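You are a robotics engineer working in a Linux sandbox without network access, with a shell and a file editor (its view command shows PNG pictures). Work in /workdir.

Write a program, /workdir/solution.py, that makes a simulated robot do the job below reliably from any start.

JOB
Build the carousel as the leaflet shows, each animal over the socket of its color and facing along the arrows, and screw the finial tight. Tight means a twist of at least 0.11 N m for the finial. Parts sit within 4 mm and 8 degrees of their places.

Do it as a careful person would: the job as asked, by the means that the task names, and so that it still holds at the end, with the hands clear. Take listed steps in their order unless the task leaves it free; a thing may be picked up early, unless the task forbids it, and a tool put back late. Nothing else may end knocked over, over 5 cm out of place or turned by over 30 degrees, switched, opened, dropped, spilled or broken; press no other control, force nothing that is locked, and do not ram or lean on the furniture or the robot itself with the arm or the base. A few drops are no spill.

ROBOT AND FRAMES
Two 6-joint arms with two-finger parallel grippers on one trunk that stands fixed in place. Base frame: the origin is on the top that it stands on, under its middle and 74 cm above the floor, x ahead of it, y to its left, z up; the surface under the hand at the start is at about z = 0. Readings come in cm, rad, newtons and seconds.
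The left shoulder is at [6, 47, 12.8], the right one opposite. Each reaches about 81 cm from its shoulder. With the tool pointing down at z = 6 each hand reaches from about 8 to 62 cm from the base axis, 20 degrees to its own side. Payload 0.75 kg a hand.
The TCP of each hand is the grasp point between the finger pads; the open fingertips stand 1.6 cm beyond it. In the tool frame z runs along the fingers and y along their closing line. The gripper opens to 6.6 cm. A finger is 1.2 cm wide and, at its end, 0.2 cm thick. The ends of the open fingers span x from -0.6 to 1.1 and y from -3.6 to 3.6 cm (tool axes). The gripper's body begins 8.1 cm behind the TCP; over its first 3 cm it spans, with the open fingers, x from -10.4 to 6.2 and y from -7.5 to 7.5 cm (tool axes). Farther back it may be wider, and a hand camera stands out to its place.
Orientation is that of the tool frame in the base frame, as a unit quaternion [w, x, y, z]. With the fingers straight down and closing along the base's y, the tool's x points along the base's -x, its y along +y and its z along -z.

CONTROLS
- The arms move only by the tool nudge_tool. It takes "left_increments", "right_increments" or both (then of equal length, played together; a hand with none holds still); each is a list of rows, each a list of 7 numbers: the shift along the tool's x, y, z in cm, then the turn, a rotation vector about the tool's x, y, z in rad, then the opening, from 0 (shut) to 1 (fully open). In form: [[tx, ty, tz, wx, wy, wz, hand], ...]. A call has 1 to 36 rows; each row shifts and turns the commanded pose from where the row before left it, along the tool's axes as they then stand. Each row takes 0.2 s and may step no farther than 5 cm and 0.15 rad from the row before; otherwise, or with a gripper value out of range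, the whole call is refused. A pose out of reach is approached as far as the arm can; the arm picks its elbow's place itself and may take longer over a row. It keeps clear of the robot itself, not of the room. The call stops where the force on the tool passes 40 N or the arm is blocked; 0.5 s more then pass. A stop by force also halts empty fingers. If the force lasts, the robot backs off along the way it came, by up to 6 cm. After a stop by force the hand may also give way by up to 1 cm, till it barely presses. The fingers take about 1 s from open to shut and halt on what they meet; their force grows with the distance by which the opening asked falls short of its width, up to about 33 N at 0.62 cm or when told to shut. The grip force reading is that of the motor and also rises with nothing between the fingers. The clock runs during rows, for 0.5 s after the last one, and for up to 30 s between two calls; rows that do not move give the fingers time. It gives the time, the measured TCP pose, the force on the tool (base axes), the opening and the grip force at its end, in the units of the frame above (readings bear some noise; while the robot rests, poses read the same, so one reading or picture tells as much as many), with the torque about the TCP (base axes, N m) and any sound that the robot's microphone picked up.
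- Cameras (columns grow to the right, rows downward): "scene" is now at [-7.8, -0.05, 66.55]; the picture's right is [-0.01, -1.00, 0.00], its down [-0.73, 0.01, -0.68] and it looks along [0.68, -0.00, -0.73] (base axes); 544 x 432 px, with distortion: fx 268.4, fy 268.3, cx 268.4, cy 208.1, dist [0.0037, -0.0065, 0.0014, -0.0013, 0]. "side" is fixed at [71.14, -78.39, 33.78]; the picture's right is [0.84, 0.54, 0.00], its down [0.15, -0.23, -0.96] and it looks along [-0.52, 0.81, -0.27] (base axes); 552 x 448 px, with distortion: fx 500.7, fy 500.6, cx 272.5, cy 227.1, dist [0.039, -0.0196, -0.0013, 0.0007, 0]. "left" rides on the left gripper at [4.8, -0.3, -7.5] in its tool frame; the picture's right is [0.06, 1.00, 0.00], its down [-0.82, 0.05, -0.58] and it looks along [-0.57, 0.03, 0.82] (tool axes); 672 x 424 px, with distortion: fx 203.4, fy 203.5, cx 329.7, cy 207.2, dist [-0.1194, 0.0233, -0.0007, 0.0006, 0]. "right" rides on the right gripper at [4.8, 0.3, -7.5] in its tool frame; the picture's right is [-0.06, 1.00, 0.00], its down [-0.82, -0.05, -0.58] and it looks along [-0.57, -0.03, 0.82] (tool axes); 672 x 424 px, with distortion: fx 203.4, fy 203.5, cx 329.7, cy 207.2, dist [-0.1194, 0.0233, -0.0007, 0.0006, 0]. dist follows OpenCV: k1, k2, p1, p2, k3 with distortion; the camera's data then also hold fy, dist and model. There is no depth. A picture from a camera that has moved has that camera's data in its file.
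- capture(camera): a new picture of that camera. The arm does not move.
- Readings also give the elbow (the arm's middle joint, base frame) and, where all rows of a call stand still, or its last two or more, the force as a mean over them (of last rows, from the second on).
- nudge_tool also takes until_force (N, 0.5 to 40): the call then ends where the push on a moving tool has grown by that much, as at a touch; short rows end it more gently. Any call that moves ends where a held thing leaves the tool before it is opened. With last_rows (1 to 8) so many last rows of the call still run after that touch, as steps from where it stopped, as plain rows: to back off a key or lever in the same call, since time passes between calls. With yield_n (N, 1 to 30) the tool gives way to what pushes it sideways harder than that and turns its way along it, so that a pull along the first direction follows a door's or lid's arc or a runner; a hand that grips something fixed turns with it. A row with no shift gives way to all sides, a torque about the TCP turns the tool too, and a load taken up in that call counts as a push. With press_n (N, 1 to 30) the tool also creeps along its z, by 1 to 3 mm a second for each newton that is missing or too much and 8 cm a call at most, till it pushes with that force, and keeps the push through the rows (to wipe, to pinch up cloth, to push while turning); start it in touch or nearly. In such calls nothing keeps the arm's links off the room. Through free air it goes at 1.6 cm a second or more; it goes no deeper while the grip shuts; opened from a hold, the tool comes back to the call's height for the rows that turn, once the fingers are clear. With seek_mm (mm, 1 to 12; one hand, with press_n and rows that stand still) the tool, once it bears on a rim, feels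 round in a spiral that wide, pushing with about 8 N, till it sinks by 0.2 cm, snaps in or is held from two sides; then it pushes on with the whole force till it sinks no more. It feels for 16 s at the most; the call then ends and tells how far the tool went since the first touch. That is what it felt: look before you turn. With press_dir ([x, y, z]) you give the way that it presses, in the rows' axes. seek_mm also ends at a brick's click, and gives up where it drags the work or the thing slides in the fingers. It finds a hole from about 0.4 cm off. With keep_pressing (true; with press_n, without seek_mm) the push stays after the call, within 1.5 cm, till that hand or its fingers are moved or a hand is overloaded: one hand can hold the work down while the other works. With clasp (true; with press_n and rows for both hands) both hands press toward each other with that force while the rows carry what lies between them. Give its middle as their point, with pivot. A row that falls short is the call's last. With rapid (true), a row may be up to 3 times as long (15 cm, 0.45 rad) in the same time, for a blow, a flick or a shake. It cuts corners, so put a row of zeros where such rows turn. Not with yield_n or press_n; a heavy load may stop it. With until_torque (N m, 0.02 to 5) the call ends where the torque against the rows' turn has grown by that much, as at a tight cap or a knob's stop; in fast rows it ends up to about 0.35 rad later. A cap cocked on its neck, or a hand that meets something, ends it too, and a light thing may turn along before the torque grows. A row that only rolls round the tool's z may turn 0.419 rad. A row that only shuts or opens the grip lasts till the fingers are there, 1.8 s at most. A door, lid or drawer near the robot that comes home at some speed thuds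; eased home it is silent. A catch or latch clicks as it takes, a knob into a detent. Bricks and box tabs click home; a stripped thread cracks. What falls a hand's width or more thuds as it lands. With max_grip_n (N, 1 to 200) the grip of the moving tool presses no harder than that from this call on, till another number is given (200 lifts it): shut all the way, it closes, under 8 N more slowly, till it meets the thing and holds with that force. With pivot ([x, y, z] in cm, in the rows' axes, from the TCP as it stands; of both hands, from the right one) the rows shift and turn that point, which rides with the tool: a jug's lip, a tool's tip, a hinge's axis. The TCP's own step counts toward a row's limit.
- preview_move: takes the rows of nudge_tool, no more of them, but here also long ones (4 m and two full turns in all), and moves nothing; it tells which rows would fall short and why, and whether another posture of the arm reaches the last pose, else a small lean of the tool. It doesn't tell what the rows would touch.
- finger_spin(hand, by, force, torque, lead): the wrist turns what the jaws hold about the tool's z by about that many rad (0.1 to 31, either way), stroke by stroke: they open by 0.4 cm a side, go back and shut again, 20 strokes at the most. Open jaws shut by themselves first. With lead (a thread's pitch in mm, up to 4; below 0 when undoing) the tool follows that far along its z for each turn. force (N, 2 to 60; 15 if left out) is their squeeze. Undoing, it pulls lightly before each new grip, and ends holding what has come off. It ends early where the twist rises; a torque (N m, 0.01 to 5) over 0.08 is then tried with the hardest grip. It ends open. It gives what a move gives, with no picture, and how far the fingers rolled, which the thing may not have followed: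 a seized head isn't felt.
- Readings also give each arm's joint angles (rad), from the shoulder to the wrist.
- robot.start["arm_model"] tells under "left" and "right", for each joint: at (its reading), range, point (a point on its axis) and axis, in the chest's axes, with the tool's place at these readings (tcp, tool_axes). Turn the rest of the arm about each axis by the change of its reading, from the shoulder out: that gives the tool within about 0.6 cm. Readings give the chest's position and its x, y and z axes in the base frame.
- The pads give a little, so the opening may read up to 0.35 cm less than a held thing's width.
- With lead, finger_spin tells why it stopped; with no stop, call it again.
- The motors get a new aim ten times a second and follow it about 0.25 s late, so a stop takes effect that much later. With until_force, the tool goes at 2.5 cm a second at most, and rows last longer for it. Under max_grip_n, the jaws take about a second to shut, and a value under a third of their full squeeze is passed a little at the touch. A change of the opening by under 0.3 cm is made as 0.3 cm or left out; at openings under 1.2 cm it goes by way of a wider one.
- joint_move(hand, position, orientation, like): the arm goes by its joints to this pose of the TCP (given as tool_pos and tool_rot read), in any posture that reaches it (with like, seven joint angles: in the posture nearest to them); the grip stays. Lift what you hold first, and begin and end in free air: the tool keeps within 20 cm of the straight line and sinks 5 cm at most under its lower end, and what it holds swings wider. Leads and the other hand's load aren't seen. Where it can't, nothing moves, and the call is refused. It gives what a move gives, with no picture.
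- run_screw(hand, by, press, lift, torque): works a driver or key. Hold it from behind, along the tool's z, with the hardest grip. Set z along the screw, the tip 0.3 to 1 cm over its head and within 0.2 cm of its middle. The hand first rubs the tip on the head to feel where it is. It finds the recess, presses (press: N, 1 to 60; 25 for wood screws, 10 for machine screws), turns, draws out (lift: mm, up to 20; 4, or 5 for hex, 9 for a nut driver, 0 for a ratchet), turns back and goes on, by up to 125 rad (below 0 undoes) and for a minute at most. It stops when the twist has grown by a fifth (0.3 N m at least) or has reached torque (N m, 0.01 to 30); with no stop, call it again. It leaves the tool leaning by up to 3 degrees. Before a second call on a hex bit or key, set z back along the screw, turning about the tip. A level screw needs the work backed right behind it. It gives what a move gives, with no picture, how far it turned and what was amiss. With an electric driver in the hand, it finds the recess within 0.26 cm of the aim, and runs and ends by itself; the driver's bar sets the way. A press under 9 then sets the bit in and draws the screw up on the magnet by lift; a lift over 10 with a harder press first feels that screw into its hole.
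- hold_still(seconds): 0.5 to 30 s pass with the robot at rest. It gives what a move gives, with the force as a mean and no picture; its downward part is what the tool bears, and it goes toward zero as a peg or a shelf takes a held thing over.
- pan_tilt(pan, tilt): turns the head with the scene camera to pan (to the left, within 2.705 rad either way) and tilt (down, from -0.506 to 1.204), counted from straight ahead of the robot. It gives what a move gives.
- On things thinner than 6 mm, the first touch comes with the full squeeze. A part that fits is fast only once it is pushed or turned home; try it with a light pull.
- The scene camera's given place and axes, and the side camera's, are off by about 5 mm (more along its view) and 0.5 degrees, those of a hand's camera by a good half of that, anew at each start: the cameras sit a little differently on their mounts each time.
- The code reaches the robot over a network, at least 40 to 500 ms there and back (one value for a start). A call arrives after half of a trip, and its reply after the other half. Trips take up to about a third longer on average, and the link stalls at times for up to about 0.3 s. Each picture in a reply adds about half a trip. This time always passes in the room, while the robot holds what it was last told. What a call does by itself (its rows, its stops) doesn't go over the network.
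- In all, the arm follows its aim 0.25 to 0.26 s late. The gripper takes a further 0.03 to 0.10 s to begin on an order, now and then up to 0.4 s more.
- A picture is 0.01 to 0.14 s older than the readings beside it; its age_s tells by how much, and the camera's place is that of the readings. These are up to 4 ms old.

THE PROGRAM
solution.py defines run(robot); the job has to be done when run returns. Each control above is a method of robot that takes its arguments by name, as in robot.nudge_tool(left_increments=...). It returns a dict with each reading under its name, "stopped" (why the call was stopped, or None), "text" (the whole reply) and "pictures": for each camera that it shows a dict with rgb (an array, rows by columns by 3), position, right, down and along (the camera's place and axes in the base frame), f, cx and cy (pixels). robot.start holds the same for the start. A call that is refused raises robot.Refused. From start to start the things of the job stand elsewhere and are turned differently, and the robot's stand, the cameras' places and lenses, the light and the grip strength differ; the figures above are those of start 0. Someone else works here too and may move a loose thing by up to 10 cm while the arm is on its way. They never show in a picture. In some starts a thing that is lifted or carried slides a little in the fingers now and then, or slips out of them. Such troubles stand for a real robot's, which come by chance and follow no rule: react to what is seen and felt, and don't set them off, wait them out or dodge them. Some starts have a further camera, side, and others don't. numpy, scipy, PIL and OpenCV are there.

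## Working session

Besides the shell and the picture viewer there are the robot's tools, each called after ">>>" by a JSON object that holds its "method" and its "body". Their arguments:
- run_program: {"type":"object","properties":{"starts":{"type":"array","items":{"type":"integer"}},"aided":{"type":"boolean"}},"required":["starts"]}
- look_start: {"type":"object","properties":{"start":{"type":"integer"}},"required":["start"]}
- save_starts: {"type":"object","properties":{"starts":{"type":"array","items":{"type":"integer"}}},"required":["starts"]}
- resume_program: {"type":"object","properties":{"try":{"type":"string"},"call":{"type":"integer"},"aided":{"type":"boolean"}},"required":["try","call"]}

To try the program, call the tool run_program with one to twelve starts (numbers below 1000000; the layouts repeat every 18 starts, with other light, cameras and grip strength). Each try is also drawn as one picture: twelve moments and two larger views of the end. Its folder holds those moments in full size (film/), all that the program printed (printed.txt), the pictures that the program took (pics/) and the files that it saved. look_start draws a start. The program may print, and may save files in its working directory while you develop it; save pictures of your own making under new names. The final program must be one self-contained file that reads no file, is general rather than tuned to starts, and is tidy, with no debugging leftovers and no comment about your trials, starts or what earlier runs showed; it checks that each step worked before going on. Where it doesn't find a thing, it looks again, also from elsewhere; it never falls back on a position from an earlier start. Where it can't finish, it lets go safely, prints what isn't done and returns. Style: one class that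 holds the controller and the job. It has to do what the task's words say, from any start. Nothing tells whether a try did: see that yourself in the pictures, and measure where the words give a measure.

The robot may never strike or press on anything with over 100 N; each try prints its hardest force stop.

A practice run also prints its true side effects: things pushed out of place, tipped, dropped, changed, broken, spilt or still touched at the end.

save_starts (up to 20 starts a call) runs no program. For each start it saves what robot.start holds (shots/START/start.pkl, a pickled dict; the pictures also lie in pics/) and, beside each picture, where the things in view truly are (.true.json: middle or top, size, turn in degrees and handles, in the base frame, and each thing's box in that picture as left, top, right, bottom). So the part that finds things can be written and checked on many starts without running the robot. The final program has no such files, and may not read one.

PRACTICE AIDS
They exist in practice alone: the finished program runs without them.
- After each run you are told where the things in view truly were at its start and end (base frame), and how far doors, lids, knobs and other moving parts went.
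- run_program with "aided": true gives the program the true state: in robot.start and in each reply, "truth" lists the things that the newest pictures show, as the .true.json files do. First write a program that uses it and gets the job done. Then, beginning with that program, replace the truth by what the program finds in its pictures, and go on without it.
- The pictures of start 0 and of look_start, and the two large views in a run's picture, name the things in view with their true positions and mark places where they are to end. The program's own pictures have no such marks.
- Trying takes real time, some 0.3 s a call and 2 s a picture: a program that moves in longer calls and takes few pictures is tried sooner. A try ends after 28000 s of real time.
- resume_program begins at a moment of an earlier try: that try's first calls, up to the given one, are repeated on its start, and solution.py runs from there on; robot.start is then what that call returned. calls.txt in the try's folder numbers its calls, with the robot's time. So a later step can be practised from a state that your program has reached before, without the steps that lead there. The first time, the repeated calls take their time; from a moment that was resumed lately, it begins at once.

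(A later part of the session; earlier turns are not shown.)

```bash
cd /workdir && cat src/g_work.py dev/e5.py dev/harness.py dev/guard.py dev/trace.py build.py
```

```text
    # ---- handling the parts

    def find(self, shape):
        """A loose part of a shape, with its place and that of its neighbors known."""
        for _ in range(3):
            self.survey()
            guesses = [t for t in self.things if not t.sure and t.shape.patch == shape.patch and (t.shape.radius > 5) == (shape.radius > 5)]
            for guess in [None, *sorted(guesses, key=lambda t: t.shape is not shape)]:
                if guess is not None:
                    self.examine(guess)
                for thing in self.things:
                    if thing.shape is shape and thing.sure and not thing.seated:
                        for other in self.things:
                            if not other.sure and length(other.pose[:2, 3] - thing.pose[:2, 3]) < 6 + other.shape.radius + shape.radius:
                                self.examine(other)
                        return thing
            for arm in self.arms:
                self.park(arm)
        raise Setback(f"the {shape.name} is not in view")

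    def pick(self, thing, move):
        """Checks from just above that a part is still where it was, and takes it."""
        arm, shape = move.arm, thing.shape
        arm.opening = min(WIDEST, move.width + 2 * SLACK)
        self.travel(arm, self.solve(arm, shift(5 * UP) @ move.pose @ inverse(move.hold))[0])
        view = self.mask(self.look(arm), thing)
        pose, share = best_fit(view, shape, shift(2 * PROBES[:7]) @ move.pose, [0.3, 0.3, 0.05, 0.004, 0.004, 0.02], (8, 5, 3, 2, 2))
        if share < 0.35:
            thing.sure = False
            raise Setback(f"the {shape.name} is no longer where it was")
        tool = pose @ inverse(move.hold)
        arm.opening = min(WIDEST, move.width + SLACK)
        self.slide(arm, shift(2 * UP) @ tool, speed=2, tolerance=0.2)
        self.slide(arm, tool, tolerance=0.13)
        self.grip(arm, 0)
        miss = untwist(inverse(self.tool(arm)) @ tool)
        arm.load, arm.hold, arm.held = thing, twist(miss * [1, 0, 1, 0, 1, 0]) @ move.hold, move.width
        self.slide(arm, shift(5 * UP) @ self.tool(arm), speed=1.5)
        self.feel(arm)

    def feel(self, arm):
        """Measures how the part sits in the hand; returns the view, with the part masked."""
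        shape, view = arm.load.shape, self.look(arm)
        if abs(arm.width - arm.held) > 0.65 or arm.width < 0.25:
            raise Setback(f"the {shape.name} is not in the hand")
        pads, large = view.tool @ shift([0.35, 0, 1]), shape.radius > 5
        slips = [twist([x, 0, z, 0, angle, 0]) for x, z, angle in SLIPS]
        guesses = pads @ np.array(slips) @ inverse(pads) @ view.tool @ arm.hold
        if shape is PLATFORM:
            guesses = np.array([turn_to_sockets([view], pose) for pose in guesses])
        pose, arm.share = best_fit(view, shape, guesses, [0.15, 0.05, 0.1, 0.01 + 0.01 * large, 0.04, 0.01 + 0.01 * large],
                                   (14, 8, 5, 3, 2, 2) if large else (8, 5, 3, 2, 2), pads)
        arm.hold = inverse(view.tool) @ pose
        view.free &= ~widen(silhouette(view, shape.pieces, pose), 3)
        return view

    def release(self, arm):
        """Lets go where the hand is, and rises."""
        thing, tool = arm.load, self.tool(arm)
        thing.pose = tool @ arm.hold
        self.grip(arm, arm.held + SLACK)
        arm.load = None
        self.slide(arm, shift(4 * UP) @ tool, speed=1.5)

    def put(self, arm, rests, extra=0.0):
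        """Sets the held part down in the best of some resting poses."""
        thing, solids = arm.load, self.solids(arm.load, floors=False)
        poses = (rests[:, None] @ twins(thing.shape)).reshape(-1, 4, 4)
        tools = poses @ inverse(arm.hold)
        joints, costs = self.stretch(arm, tools, 5.0)
        costs += np.repeat(extra + np.zeros(len(rests)), len(poses) // len(rests)) + 4 * tools[:, 2, 1] ** 2
        usable = np.isfinite(costs) & (tools[:, 2, 2] < -0.3)
        costs[usable] += np.minimum(self.crowding(arm, joints[usable], np.full(usable.sum(), arm.held), solids), 50)
        if not usable.any():
            raise Setback(f"no place to set the {thing.shape.name} down")
        rest = poses[np.where(usable, costs, np.inf).argmin()]
        self.travel(arm, self.solve(arm, shift(5 * UP) @ rest @ inverse(arm.hold))[0])
        self.feel(arm)
        tool = rest @ inverse(arm.hold)
        self.slide(arm, shift(UP) @ tool, tolerance=0.3)
        self.glide(arm, self.line(arm, shift(-0.15 * UP) @ tool), speed=0.5, free=False)
        self.release(arm)
        thing.pose = rest
        self.examine(thing)

    def lookout(self, arm, entry, mouth):
        """Joint angles near a tool pose from which the mouth shows past the held part and the fingers."""
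        view, solids = arm.view, self.solids(arm.load)
        hand = view.pose @ inverse(arm.mount)
        free = ~widen(silhouette(view, finger_pieces(arm.width), hand) | silhouette(view, arm.load.shape.pieces, hand @ arm.hold), 6)
        spans, angles = np.array(list(product(np.arange(0, 16, 0.5), np.arange(-180, 180, 20) * DEG))).T
        steps = spot_of(turn(Z, heading(entry[:3, 0]) + angles), (1, 0, 0)) * spans[:, None]
        tools = shift(steps + 1.3 * UP) @ entry
        joints, room = self.solve(arm, tools)
        shown = read_mask(free, pixels(view, carry(inverse(tools @ arm.mount), lathe([(0.9, 0)], mouth, 8)))).all(1)
        usable = shown & (room > 0.02) & (np.abs(joints - self.solve(arm, entry)[0]).max(1) < 0.7)
        for k in np.flatnonzero(usable):
            way = self.line(arm, shift(1.3 * UP) @ entry, tools[k], joints[k])
            ray = mouth + np.linspace(0.25, 0.9, 12)[:, None] * (spot_of(tools[k], arm.mount[:3, 3]) - mouth)
            if self.clearance(arm, np.vstack([joints[k], way]), self.bulk(arm), solids).min() > 0.5 and distance(solids, ray).min() > 0.5:
                return joints[k]
        return self.solve(arm, shift(1.3 * UP) @ entry)[0]

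    def sight_mouth(self, view, station):
        """Where the top of the mast, of a pole or of a socket is, as seen in a view."""
        if station.socket is None:
            shape, pose = MAST, np.eye(4)
        elif station.shape is POLE:
            shape, pose = SOCKETS[station.socket], shift(station.mouth - SOCKET_TOP * UP)
        else:
            shape, pose = POLE, shift(station.mouth - POLE.height * UP)
        view.free &= silhouette(view, [lathe([(1.7, -0.6), (1.7, 0)], station.mouth)], np.eye(4))
        guesses = shift(1.5 * PROBES[[0, 7, 9, 11, 13, 15, 17]]) @ pose
        found, share = best_fit(view, shape, guesses, [0.3, 0.3, 1e-3, 1e-4, 1e-4, 1e-4], (6, 4, 3, 2, 2), enough=0.85)
        return station.mouth + found[:3, 3] - pose[:3, 3], share

    def tip(self, arm, joints=None):
        """The lower end of the held part's bore."""
        return spot_of(self.tool(arm, joints), arm.hold[:3, 3])

    def slopes(self, arm):
        """How the held part's lower end moves with each joint."""
        return (self.tip(arm, arm.joints + 1e-4 * np.eye(6)) - self.tip(arm)).T / 1e-4

    def center(self, arm, mouth):
        """Uses the wrist, which moves finest, to bring the part where the shoulder alone will lower it onto the mouth."""
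        for _ in range(4):
            slopes = self.slopes(arm)[:, [1, 3, 4]]
            change = np.linalg.lstsq(slopes, mouth - self.tip(arm), rcond=1e-3)[0][1:]
            if length(slopes[:2, 1:] @ change) < 0.05:
                break
            moving = np.r_[0, 0, 0, np.abs(slopes[:2, 1:] * change).max(0) > 0.025, 0]
            goal = arm.joints + moving * np.r_[0, 0, 0, change, 0]
            self.glide(arm, [goal + moving * np.r_[0, 0, 0, 0.012 * np.sign(slopes[2, 1:]), 0], goal], speed=0.3)

    def nod(self, arm, height, free):
        """Brings the part's lower end to a height by the shoulder alone."""
        self.glide(arm, arm.joints + np.eye(6)[1] * (height - self.tip(arm)[2]) / self.slopes(arm)[2, 1], speed=0.3, free=free)

    def enter(self, arm, mouth, probes):
        """Dabs the part at the mouth and around it until it goes in."""
        for probe in probes:
            self.center(arm, mouth + probe)
            self.nod(arm, mouth[2] - 0.6, free=False)
            if self.tip(arm)[2] < mouth[2] - 0.3:
                self.nod(arm, mouth[2] - 1.0, free=False)
                if self.tip(arm)[2] < mouth[2] - 0.7:
                    return True
            self.nod(arm, mouth[2] + 0.6, free=True)
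        return False

    def insert(self, arm, shape, socket):
        """Threads the held part, lowers it and lets go."""
        thing, station = arm.load, self.station(shape, socket)
        entries = shift(station.depth * UP) @ station.seats @ inverse(arm.hold)
        costs, depths = self.lowering_costs(arm, station, entries, np.full(len(entries), arm.held), self.solids(thing, floors=False))
        best = (costs + station.costs).argmin()
        if np.isinf(costs[best]):
            return self.put(arm, *self.rests(thing, self.solids(thing, floors=False)))
        for probes in (PROBES[:1].repeat(2, 0), PROBES[:7], PROBES[7:]):
            self.travel(arm, self.lookout(arm, shift(station.depth * UP) @ station.seats[best] @ inverse(arm.hold), station.mouth), margin=1.5)
            view = self.feel(arm)
            if socket:
                self.track_platform(view, span=0.1)
                station = self.station(shape, socket)
            mouth, share = self.sight_mouth(view, station)
            entry = shift(mouth - station.seats[best, :3, 3]) @ station.seats[best]
            self.slide(arm, shift(1.3 * UP) @ entry @ inverse(arm.hold), tolerance=0.3)
            self.feel(arm)
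            self.slide(arm, shift(0.6 * UP) @ entry @ inverse(arm.hold), tolerance=0.2)
            if self.enter(arm, mouth, probes):
                break
            self.slide(arm, shift(1.3 * UP) @ entry @ inverse(arm.hold))
        else:
            raise Setback(f"the {shape.name} does not go in")
        drift = (station.mouth - mouth) * (socket is not None and shape is not POLE) * depths[best] / (POLE.height - 1.4)
        self.glide(arm, self.line(arm, shift(drift - (depths[best] - 0.05) * UP) @ entry @ inverse(arm.hold)), speed=0.8, free=False)
        self.release(arm)
        thing.pose, thing.seated, thing.socket = station.seats[best], True, socket
        self.verify(arm, thing)

    def verify(self, arm, thing):
        """Looks whether a part sits in its place."""
        view = self.look(arm)
        if thing.socket or thing.shape is PLATFORM:
            self.track_platform(view)
        self.mask(view, thing)
        pose, share = fit_pose([view], thing.shape, thing.pose, [0.2, 0.2, 0.3, 0.02, 0.02, 0.1])
        return pose, share, coverage(view, thing.shape, pose)
def job(r):
    if SAVED: b = restore(r, SAVED)
    else: b = CarouselBuilder(r); b.prepare(); b.park(b.arms[1])
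    fails = 0
    for shape, socket in STEPS[sum(t.seated for t in b.things):LAST]:
        for i in range(6):
            if any(t.seated and t.shape is shape and t.socket == socket for t in b.things): break
            mark(b, shape.name + ' ' + str(socket))
            try:
                th = b.find(shape); m = b.plan(th, b.station(shape, socket)); b.pick(th, m)
                if m.rest is None: b.insert(m.arm, shape, socket)
                else: b.put(m.arm, m.rest[None])
            except Setback as e:
                print('SETBACK', e); fails += 1
                if any(a.load for a in b.arms) or fails > 3: raise
        else: raise Setback('too many')
    mark(b, 'end')
    for a in b.arms: b.park(a)
LAST = 18
def run(robot): harness(robot, job, 3000)

# ---- dev harness
import pickle as _pk, traceback as _tb
np.set_printoptions(precision=2, suppress=True, linewidth=200)
class Tap:
    def __init__(s, r): s.r = r; s.log = []; s.start = r.start; s.Refused = r.Refused; s.last = r.start
    def __getattr__(s, a):
        def f(**k):
            try: x = getattr(s.r, a)(**k)
            except s.Refused as e:
                s.log.append((a, k, str(e))); print('REFUSED', a, e); raise
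            y = dict(x); y['pictures'] = {n: {u: v for u, v in c.items() if u != 'rgb'} for n, c in x.get('pictures', {}).items()}
            s.log.append((a, k, y))
            if 'clock' in x and 'left_width' in x: s.last = x
            return x
        return f
def harness(robot, job, seconds):
    guard(seconds); t = Tap(robot)
    try: job(t)
    except BaseException: _tb.print_exc(file=__import__('sys').stdout)
    finally:
        if not hasattr(type(robot), 'offline'): _pk.dump((dict(robot.start, pictures={}), t.log), open('log.pkl', 'wb'))
        print('calls', len(t.log), 'clock', t.last.get('clock'), 'cpu', round(_tm.process_time()))
def snapshot(b):
    """builder state as plain data"""
    idx = lambda t: next((i for i, u in enumerate(b.things) if u is t), None)
    arms = [{k: v for k, v in vars(a).items() if k not in ('view', 'load')} | {'load': idx(a.load)} for a in b.arms]
    things = [dict(vars(t), shape=t.shape.name) for t in b.things]
    rest = {k: v for k, v in vars(b).items() if k not in ('arms', 'things', 'robot') and not callable(v)}
    return _pk.dumps((arms, things, rest))
def restore(r, blob):
    arms, things, rest = _pk.loads(blob); b = CarouselBuilder.__new__(CarouselBuilder); b.robot = r; vars(b).update(rest)
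    b.things = [SimpleNamespace(**dict(t, shape=next(s for s in PARTS if s.name == t['shape']))) for t in things]
    b.arms = [SimpleNamespace(**dict(a, load=None if a['load'] is None else b.things[a['load']])) for a in arms]
    return b
MARKS = {}
def mark(b, label):
    n = BASE_CALL + len(b.robot.log); MARKS[n] = snapshot(b); print('--', label, 'call', n, 't', b.robot.last.get('clock'), flush=True)
    if not hasattr(type(b.robot.r), 'offline'): _pk.dump(MARKS, open('marks.pkl', 'wb'))
import threading as _th, time as _tm, ctypes as _ct, os as _os
def guard(seconds):
    main=_th.get_ident(); t0=_tm.time()
    def watch():
        e=_th.Event(); e.wait(seconds)
        print('WATCHDOG',_tm.time()-t0,flush=True)
        _ct.pythonapi.PyThreadState_SetAsyncExc(_ct.c_ulong(main),_ct.py_object(KeyboardInterrupt))
        e.wait(60); _os._exit(1)
    _th.Thread(target=watch,daemon=True).start()
# ---- tracing
RAW = dict(vars(CarouselBuilder))
def _wrap(name, after, before=None):
    f = getattr(CarouselBuilder, name)
    def g(b, *a, **k):
        x = before(b, *a, **k) if before else None
        r = f(b, *a, **k); after(b, r, x, *a, **k); return r
    setattr(CarouselBuilder, name, g)
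_f = lambda v, d=1: '[' + ' '.join('%.*f' % (d, x) for x in v) + ']'
_K = np.array([10, 10, 10, 57.3, 57.3, 57.3])
_c = lambda b: BASE_CALL + len(b.robot.log)
def _pads(h, h0): P = shift([0.35, 0, 1]); return _f(untwist(inverse(P) @ h @ inverse(h0) @ P) * _K)
_wrap('plan', lambda b, m, x, th, st: print(' plan', m.arm.name, 'cost %.1f w %.1f' % (m.cost, m.width), 'at', _f(th.pose[:3, 3]), 'lean %.0f' % (lean_of(th.pose) / DEG), '' if m.rest is None else 'rest ' + _f(m.rest[:3, 3])))
_wrap('feel', lambda b, v, h0, arm: print('  feel', _c(b), _pads(arm.hold, h0), 'sh %.2f w %.2f' % (arm.share, arm.width)), lambda b, arm: arm.hold)
_wrap('sight_mouth', lambda b, r, x, v, st: print('  mouth', _f((r[0] - st.mouth)[:2] * 10), 'sh %.2f' % r[1]))
_wrap('examine', lambda b, r, x, t: print(' examine', _c(b), x, '->', t.shape.name if r else None, _f(t.pose[:3, 3]), 'lean %.0f' % (lean_of(t.pose) / DEG)), lambda b, t: t.shape.name)
_yaw = lambda b: heading(b.seated(PLATFORM).pose[:3, 0]) / DEG
_wrap('track_platform', lambda b, r, y0, v, **k: abs(_yaw(b) - y0) > 0.7 and print('  yaw %.1f -> %.1f' % (y0, _yaw(b)), 'head' * int(v.focal[0] > 240)), lambda b, v, **k: _yaw(b))
_M = {}
_wrap('enter', lambda b, r, x, arm, mouth, probes: print('  enter', r, ' '.join(_M['log'])), lambda b, arm, mouth, probes: _M.update(mouth=mouth, log=[]))
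_wrap('nod', lambda b, r, x, arm, h, free: free or _M['log'].append(_f((b.tip(arm) - _M['mouth']) * 10) + '%.0fN' % b.robot.last[arm.name + '_force'][2]))
_wrap('release', lambda b, r, x, arm: None, lambda b, arm: print('  release', _c(b), _f(b.tip(arm), 2), 'F', _f(b.robot.last[arm.name + '_force'], 0)))
_wrap('verify', lambda b, r, x, arm, th: r is not None and print('  verify', _c(b), _f(untwist(inverse(th.pose) @ r[0]) * _K), 'sh %.2f' % r[1], 'cov', _f(r[2], 2)))
import sys,glob,pickle
core=''.join(open(f).read() for f in sorted(glob.glob('src/[a-y]_*.py')))
if len(sys.argv)>1:
    extra='BASE_CALL, SAVED = 0, None\n'
    if len(sys.argv)>2: extra='BASE_CALL, SAVED = %s, %r\n'%(sys.argv[3],pickle.load(open('runs/%s/marks.pkl'%sys.argv[2],'rb'))[int(sys.argv[3])])
    open('solution.py','w').write(core+'\n'+extra+open('dev/guard.py').read()+open('dev/harness.py').read()+open('dev/trace.py').read()+open(sys.argv[1]).read())
else:
    open('solution.py','w').write(core+open('src/z_run.py').read())
```

```bash
cd /workdir && sed -n 292,374p src/c_vision.py; sed -n 1,62p src/d_motion.py
```

```text
    if shape.radius > 5:
        return np.eye(4)[None]
    rings = [(lean, max(1, round(np.sin(lean * DEG) * 28))) for lean in range(0, 91 if shape.two_ended else 181, 15)]
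    axes = np.concatenate([turn(Z, np.arange(count) * 2 * np.pi / count) @ turn(Y, lean * DEG) for lean, count in rings])
    spins = turn(Z, np.arange(1 if shape.rounded else 24) * 15 * DEG)
    return (axes[:, None] @ spins).reshape(-1, 4, 4)


def agreement(views, blobs, shape, pose):
    """How well a shape's silhouettes match the patches, from 0 to 1."""
    shares = []
    for view, blob in zip(views, blobs):
        drawn = silhouette(view, shape.pieces, pose) & view.free
        patch = np.zeros(blob.shape, np.uint8)
        cv2.drawContours(patch, cv2.findContours(np.uint8(blob), cv2.RETR_EXTERNAL, cv2.CHAIN_APPROX_SIMPLE)[0], -1, 1, -1)
        shares.append(np.sum(drawn & (patch > 0)) / np.sum(drawn | (patch > 0)))
    return np.mean(shares)


def coverage(view, shape, pose):
    """The share of a shape's silhouette that is in plain view, and the share of that which bears its paints."""
    drawn = silhouette(view, shape.pieces, pose)
    visible = drawn & view.free
    painted = np.max([paint_map(view, paint)[visible] for paint in shape.coats], 0)
    return visible.sum() / max(1, drawn.sum()), painted.sum() / max(1, visible.sum())


def turn_to_sockets(views, pose):
    """Turns the platform's pose until its sockets lie on their colors."""
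    poses = pose @ turn(Z, np.arange(180) * 2 * DEG)
    votes = np.zeros(len(poses))
    for view, paint in product(views, SOCKET_PAINTS):
        spots = carry(poses, lathe([(0.7, SOCKET_TOP)], socket_spot(paint), 8))
        votes += read_mask(paint_map(view, paint) > 0.5, project(view, spots)).sum(1)
    return poses[votes.argmax()]


def locate(views, shape, spot):
    """A part's pose near a spot, in whatever attitude, and how well it explains the views (0 to 1)."""
    size = np.prod(np.ptp(shape.corners, axis=0)) ** (1 / 3) if shape.radius < 5 else 1.4 * shape.radius
    found = [(view, nearest_blob(view, "brass" if shape is WASHER else shape.patch, spot, size)) for view in views]
    views, blobs = [view for view, blob in found if blob is not None], [blob for _, blob in found if blob is not None]
    if len(views) < 2:
        return None, 0.0
    normals, offsets = (np.concatenate(part) for part in zip(*map(tangent_planes, views, blobs)))
    if len(normals) < 16:
        return None, 0.0
    turned = attitudes(shape)
    goals = offsets - np.array([(corners @ normals.T).max(0) for corners in carry(turned, shape.corners - shape.middle)])
    weights = np.ones(goals.shape)
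    for _ in range(4):
        weighted = weights[..., None] * normals
        middles = np.linalg.solve(np.swapaxes(weighted, 1, 2) @ normals + 1e-3 * np.eye(3),
                                  (np.sum(weighted * goals[..., None], 1) + 1e-3 * spot)[..., None])[..., 0]
        weights = 1 / (1 + ((middles @ normals.T - goals) / 0.15) ** 2)
    misfit, best = -np.log(weights).mean(1), (None, 0.0)
    for _ in range(4 if shape.rounded else 10):
        k = misfit.argmin()
        if np.isinf(misfit[k]):
            break
        pose = shift(middles[k]) @ turned[k] @ shift(-shape.middle)
        if shape is PLATFORM:
            pose = turn_to_sockets(views, pose)
        pose, share = fit_pose(views, shape, pose, [0.5] * 3 + [0.3] * 3, (6, 4, 3, 2, 2))
        fit = coverage(views[0], shape, pose)[1] if shape.radius > 5 else agreement(views, blobs, shape, pose)
        best = max(best, (pose, (fit + share) / 2), key=lambda option: option[1])
        likeness = np.einsum("nij,ij->nj", turned[:, :3, :3], turned[k, :3, :3])
        misfit[(likeness[:, 2] if shape.rounded else likeness.min(1)) > np.cos(25 * DEG)] = np.inf
    return best


def settle(views, shape, pose):
    """Takes a part that nearly stands or lies flat to do so, where the views bear that out."""
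    middle, ways = spot_of(pose, shape.middle), pose[:3, :3].T
    ups = [ways[2], -ways[2], *([unit(UP - ways[2] * ways[2, 2])] if shape.rounded else [ways[1], -ways[1]])]
    up = max(ups, key=lambda way: way[2])
    if up[2] < np.cos(9 * DEG):
        return pose
    level = shift(middle) @ twist(np.r_[0, 0, 0, np.cross(up, UP)]) @ shift(-middle) @ pose
    level, share = fit_pose(views, shape, level, [0.3, 0.3, 0.3, 1e-4, 1e-4, 0.2], (3, 2, 2))
    return level if share > 0.85 * fit_pose(views, shape, pose, [1e-4] * 6, (2,))[1] else pose


# ---------------------------------------------------------------- the builder

PLAY = np.array([0.0035, 0.013, 0.008, 0.006, 0.006, 0.006])
PARKED = np.array([0.0, -0.75, 2.15, 0.0, 1.3, 0.0])
REGRASP = 5.0  # what it costs to set a part down on the way
# target on the board (y toward the arm's side), azimuth from the arm's own (toward its side), tilt, roll
CALIBRATION_VIEWS = (((4, 33), 0, 5, 0), ((4, 28), 0, 25, 80), ((0, 0), 0, 15, 0), ((0, 0), 0, 35, 90),
                     ((0, 0), 25, 40, 180), ((0, 0), -25, 40, 180), ((0, 0), 0, 30, -90), ((-6, 14), 0, 0, -40))
STEPS = ((WASHER, None), (PLATFORM, None), (TEAL_DRUM, None), (YELLOW_DRUM, None),
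         *((POLE, socket) for socket in SOCKET_PAINTS),
         (SHORT_BEAD, "yellow"), (SHORT_BEAD, "pink"), (LONG_BEAD, "green"), (LONG_BEAD, "blue"),
         (RABBIT, "pink"), (DUCK, "yellow"), (SNAIL, "green"), (WHALE, "blue"), (CANOPY, None), (RING, None), (FINIAL, None))
# how a part may have slid between the pads: along the tool's x and z, and about its y
SLIPS = ((0, 0, 0), (0, 0, 0.15), (0, 0, -0.15), (0.35, 0.35, 0), (-0.35, 0.35, 0), (0, 0, 0.35), (0, 0, -0.35))
PROBES = np.r_[np.zeros((1, 3)), lathe([(0.11, 0)], sides=6)[[0, 3, 1, 4, 2, 5]], lathe([(0.22, 0)], sides=11)]


class Setback(Exception):
    """A step went wrong in a way that a fresh look and another try may mend."""


class CarouselBuilder:
    """Holds the arms' controller, what is known of the scene, and the job."""

    def __init__(self, robot):
        self.robot = robot
        self.arms = [SimpleNamespace(name=name, side=side, shoulder=shift([6, 47 * side, 12.8]), base=None,
                                     offsets=np.zeros(6), mount=CAMERA_MOUNT[name], gain=np.ones(3), opening=WIDEST,
                                     sag=np.array([0, 0, 0.01, 0, 0, 0]), load=None, parked=False)
                     for name, side in (("left", 1), ("right", -1))]
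        self.read(robot.start)
        for arm in self.arms:
            arm.base, arm.command = arm.shoulder, arm.reading
        self.fixtures, self.things = [], []
        self.head_gain, self.to_world = np.ones(3), np.eye(4)

    # ---- moving the arms

    def read(self, reply):
        for arm in self.arms:
            w, x, y, z = reply[arm.name + "_tool_rot"]
            pose = shift(reply[arm.name + "_tool_pos"])
            pose[:3, :3] = Rotation.from_quat([x, y, z, w]).as_matrix()
            arm.reading = backward(inverse(arm.shoulder) @ pose)
            arm.joints = arm.reading + arm.offsets
            arm.width = reply[arm.name + "_width"]
        return reply

    @staticmethod
    def tool(arm, joints=None):
        return arm.base @ forward(arm.joints if joints is None else joints)

    @staticmethod
    def solve(arm, poses):
        """Joint angles for tool poses, and how far each stays within the arm's limits (below 0: outside)."""
        local = inverse(arm.base) @ poses
        joints = backward(local)
        joints[..., 5] = wrap(joints[..., 5] - arm.offsets[5]) + arm.offsets[5]
        read = joints - arm.offsets
        room = np.minimum(read - LOWEST, HIGHEST - read).min(-1)
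        room = np.minimum(room, (read[..., 2] - UPPER_BEND - 0.2) / 2)
        return joints, np.minimum(room, (WRIST_REACH - length(spot_of(local, -HAND * UP))) / 10)
```

```bash
cd /workdir && cat dev/e8.py dev/e10.py dev/e12.py dev/e13.py t21.py ed.py; ls runs | tail -30
```

```text
def st(b, arm, tag):
    x = b.robot.last
    t = [t for t in b.robot.capture(camera=arm.name).get('truth', []) if 'finial' in str(t)]
    print(tag, _c(b), 'tip', _f(b.tip(arm), 2), 'F', _f(x[arm.name + '_force'], 0), 'Tz %.2f' % x[arm.name + '_torque'][2], 'w %.2f' % arm.width, 'lag', _f((arm.command - arm.reading) * 1000, 0), x.get('stopped') or '', x.get('sound', ''), t and (t[0]['centre'], t[0]['yaw'], t[0].get('tilt')))
    return t and t[0]
def job(r):
    b = restore(r, SAVED)
    for arm in b.arms:
        b.park(arm); print(arm.name, 'lag', arm.command - arm.reading); t0 = r.last['clock']
        b.reset(arm, PARKED); print(arm.name, 'lag', arm.command - arm.reading, r.last['clock'] - t0, r.last['text'][-200:]); arm.sag = np.array([0, 0, 0.01, 0, 0, 0])
    holds = holds_of('finial'); tilt = np.arccos(-holds.poses[:, 2, 2]) / DEG
    holds.threading[np.abs(tilt - 15) > 1] = np.inf
    station = b.station(FINIAL, None)
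    for k in range(3):
        th = b.find(FINIAL); m = b.plan(th, station); b.pick(th, m)
        if m.rest is None: break
        b.put(m.arm, m.rest[None])
    arm = m.arm
    entries = shift(station.depth * UP) @ station.seats @ inverse(arm.hold)
    joints, room = b.solve(arm, shift(1.3 * UP) @ entries)
    az = wrap(heading(entries[:, :3, 2]) - b.bearing(arm, (0, 0, 0))); print(np.c_[joints, room, az / DEG][room > 0])
    best = np.argmin(np.abs(az - 55 * DEG) + 99 * (room < 0.03))
    b.travel(arm, b.lookout(arm, entries[best], station.mouth), margin=1.5)
    view = b.feel(arm); ring = b.seated(RING)
    pose, share = best_fit(view, RING, [ring.pose], [0.3, 0.3, 0.3, 1e-3, 1e-3, 1e-3]); print('ring', pose[:3, 3], share)
    pose, share = best_fit(view, RING, [ring.pose], [0.3, 0.3, 1e-3, 1e-3, 1e-3, 1e-3]); print('ring', pose[:3, 3], share)
    mouth, share = b.sight_mouth(view, station); mouth[:2] = pose[:2, 3]
    entry = shift(mouth - station.seats[best, :3, 3]) @ station.seats[best]
    b.slide(arm, shift(1.3 * UP) @ entry @ inverse(arm.hold), tolerance=0.3)
    b.feel(arm)
    b.slide(arm, shift(0.8 * UP) @ entry @ inverse(arm.hold), tolerance=0.2)
    b.mouth = mouth; _M.update(mouth=mouth, log=[])
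    b.center(arm, mouth); st(b, arm, 'centred')
    mark(b, 'above')
    for dz in (0.4, 0.2, 0, -0.2, -0.4):
        b.nod(arm, mouth[2] + dz, False); st(b, arm, 'down %.1f' % dz)
    b.robot.capture(camera='side')
    mark(b, 'end')
def run(robot): harness(robot, job, 1500)
def st(b, arm, tag, x=None):
    x = b.robot.last
    T = b.robot.capture(camera=arm.name).get('truth', []); t = [t for t in T if 'finial' in str(t)]; o = [u['yaw'] for u in T if 'base' in u['name'] or 'ring' in u['name'] or 'canopy' in u['name']]
    print(tag, _c(b), 'at', _f(spot_of(b.tool(arm), (0.35, 0, 1)), 2), 'Tz %.2f' % x[arm.name + '_torque'][2], 'w %.2f' % arm.width, 'lag', _f((arm.command - arm.reading) * 1000, 0), x.get('stopped') or '', x.get('sound', ''), t and (t[0]['centre'], t[0]['yaw'], t[0].get('tilt')), o)
    return t and t[0]
def job(r):
    b = restore(r, SAVED); arm = b.arms[0]; th = b.seated(FINIAL); last = None
    for k in range(36):
        view = b.look(arm); pose, share = best_fit(view, FINIAL, [th.pose], [0.3, 0.3, 0.2, 0.001, 0.001, 0.001]); th.pose = pose
        tools = shift(pose[:3, 3] + 1.4 * UP) @ aim(b.bearing(arm, (0, 0)) + np.linspace(55, -55, 12) * DEG, 15 * DEG, 0) @ shift([-0.35, 0, -1.0])
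        path, room = b.solve(arm, tools)
        if k == 0:
            print(room); b.glide(arm, path[np.argmin(np.abs(path[:, 5] - arm.joints[5])):0:-1], speed=2)
        arm.opening = 4.2
        b.slide(arm, tools[0], tolerance=0.12)
        b.grip(arm, 0, max_grip_n=10)
        b.glide(arm, path[1:], speed=2, free=False)
        t = st(b, arm, 'z %.2f sh %.2f' % (pose[2, 3], share))
        b.grip(arm, 4.2)
        b.glide(arm, path[-2::-1], speed=2)
        mark(b, '') if k % 4 == 3 else None
        if last and t and abs(wrap((t['yaw'] - last['yaw']) * DEG)) < 5 * DEG: break
        last = t
    mark(b, 'end')
def run(robot): harness(robot, job, 1500)
def st(b, arm, tag, x=None):
    x = b.robot.last
    T = b.robot.capture(camera=arm.name).get('truth', []); t = [t for t in T if 'finial' in str(t)]; o = [u['yaw'] for u in T if 'base' in u['name']]
    print(tag, _c(b), 'Tz %.2f' % x[arm.name + '_torque'][2], 'w %.2f g %.0f' % (arm.width, x[arm.name + '_finger_force']), 'q6 %.0f' % (arm.joints[5] / DEG), (x.get('stopped') or '')[:60], x.get('sound', ''), t and (t[0]['centre'], t[0]['yaw']), o)
    return t and t[0]
def job(r):
    b = restore(r, SAVED); arm = b.arms[0]; th = b.seated(FINIAL); last = None
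    for force, torque in ((0, 0.05), (0, 0.08), (200, 0.1), (200, 0.13), (200, 0.16), (200, 0.19), (200, 0.22), (200, 0.26), (200, 0.3), (200, 1), (200, 1), (200, 1), (200, 1)):
        view = b.look(arm); pose, share = best_fit(view, FINIAL, [th.pose], [0.3, 0.3, 0.2, 0.001, 0.001, 0.001]); th.pose = pose
        tools = shift(pose[:3, 3] + 1.4 * UP) @ aim(b.bearing(arm, (0, 0)) + np.linspace(30, -30, 13) * DEG, 15 * DEG, 0) @ shift([-0.35, 0, -1.0])
        path, room = b.solve(arm, shift(-0.2 * UP * (torque < 1)) @ tools)
        b.slide(arm, tools[0], tolerance=0.12)
        if force: b.grip(arm, 0, max_grip_n=force)
        drive = b.drive; b.drive = lambda *a: drive(*a, until_torque=torque); stopped = False
        try: b.glide(arm, path[1:], speed=1, free=False)
        except Setback: stopped = True
        del b.drive
        st(b, arm, 'F %d T %.2f' % (force, torque))
        b.grip(arm, 4.2)
        if stopped: b.reset(arm, arm.reading - arm.sag); print('   after reset', _f(spot_of(b.tool(arm), (0.35, 0, 1)), 2), r.last['stopped'])
        b.glide(arm, path[np.argmin(np.abs(path[:, 5] - arm.joints[5]))::-1], speed=2)
    b.park(arm)
    mark(b, 'end')
def run(robot): harness(robot, job, 1500)
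def st(b, arm, tag):
    x = b.robot.last
    T = b.robot.capture(camera=arm.name).get('truth', []); t = [t for t in T if 'finial' in str(t)]; o = [(u['centre'], u['yaw']) for u in T if 'base' in u['name']]
    print(tag, _c(b), 'tip', _f(b.tip(arm), 2), 'F', _f(x[arm.name + '_force'], 0), 'lag', _f((arm.command - arm.reading) * 1000, 0), x.get('stopped') or '', x.get('sound', ''), t and (t[0]['centre'], t[0]['yaw'], t[0].get('tilt')), o)
    return t and t[0]
def job(r):
    b = restore(r, SAVED); arm = b.arms[0]; mouth = b.mouth; _M.update(mouth=mouth, log=[])
    def pull(tag):
        j = arm.joints; z = b.tip(arm)[2]
        b.nod(arm, z + 0.8, False); st(b, arm, tag + ' pull')
    pull('0')
    for p in (0.25, 0.2, 0.15, 0.1):
        b.nod(arm, mouth[2] + 0.9, True); b.center(arm, mouth + [p, 0, 0]); b.nod(arm, mouth[2] - 0.4, False); st(b, arm, 'down off %.2f' % p)
    b.nod(arm, mouth[2] + 0.9, True); b.center(arm, mouth); b.nod(arm, mouth[2] - 0.4, False); st(b, arm, 'down')
    axis = shift(b.tip(arm)); tool = b.tool(arm)
    path = b.solve(arm, axis @ turn(Z, -np.linspace(0, 42, 9)[1:] * DEG) @ inverse(axis) @ shift(-0.2 * UP) @ tool)[0]
    b.glide(arm, path, speed=1.0, free=False); st(b, arm, 'turned')
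    pull('42'); pull('42 more')
def run(robot): harness(robot, job, 1500)
# dry run of the dev job with faked vision
import solution as S, sys
from t20 import *
b=world(int(sys.argv[1])); r=S.Tap(b.robot); b.robot=r
S.fit_pose=lambda views,shape,pose,*a,**k:(pose,1.0); S.turn_to_sockets=lambda v,p:p; CarouselBuilder.track_platform=lambda *a,**k:None
CarouselBuilder.survey=lambda s:None; CarouselBuilder.examine=lambda s,t:True
def look(s,arm):
    arm.view=s.hand_view(arm,r.start['pictures'][arm.name],arm.reading,arm.width)
    if arm.load: arm.width=arm.held
    return arm.view
CarouselBuilder.look=look
S.SAVED=snapshot(b); S.LAST=int(sys.argv[2]); S.job(r); print(len(r.log),r.r.rows*.2+len(r.log)*.7)
def edit(f,*pairs):
    s=open(f).read()
    for a,b in pairs:
        assert s.count(a)==1,(s.count(a),a)
        s=s.replace(a,b)
    open(f,'w').write(s)
def between(f,a,b,new):
    s=open(f).read(); i=s.index(a); j=s.index(b,i) if b else len(s)
    open(f,'w').write(s[:i]+new+s[j:])
005_start3
006_start13
006_start2
006_start7
006_start8
007_start0
007_start13
007_start3
007_start6
008_start13
008_start4
008_start6
009_start0
009_start4
010_start4
011_start0
011_start4
011_start9
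012_start0
012_start4
012_start9
013_start4
014_start4
015_start4
016_start4
017_start4
018_start4
019_start4
020_start4
021_start4
```

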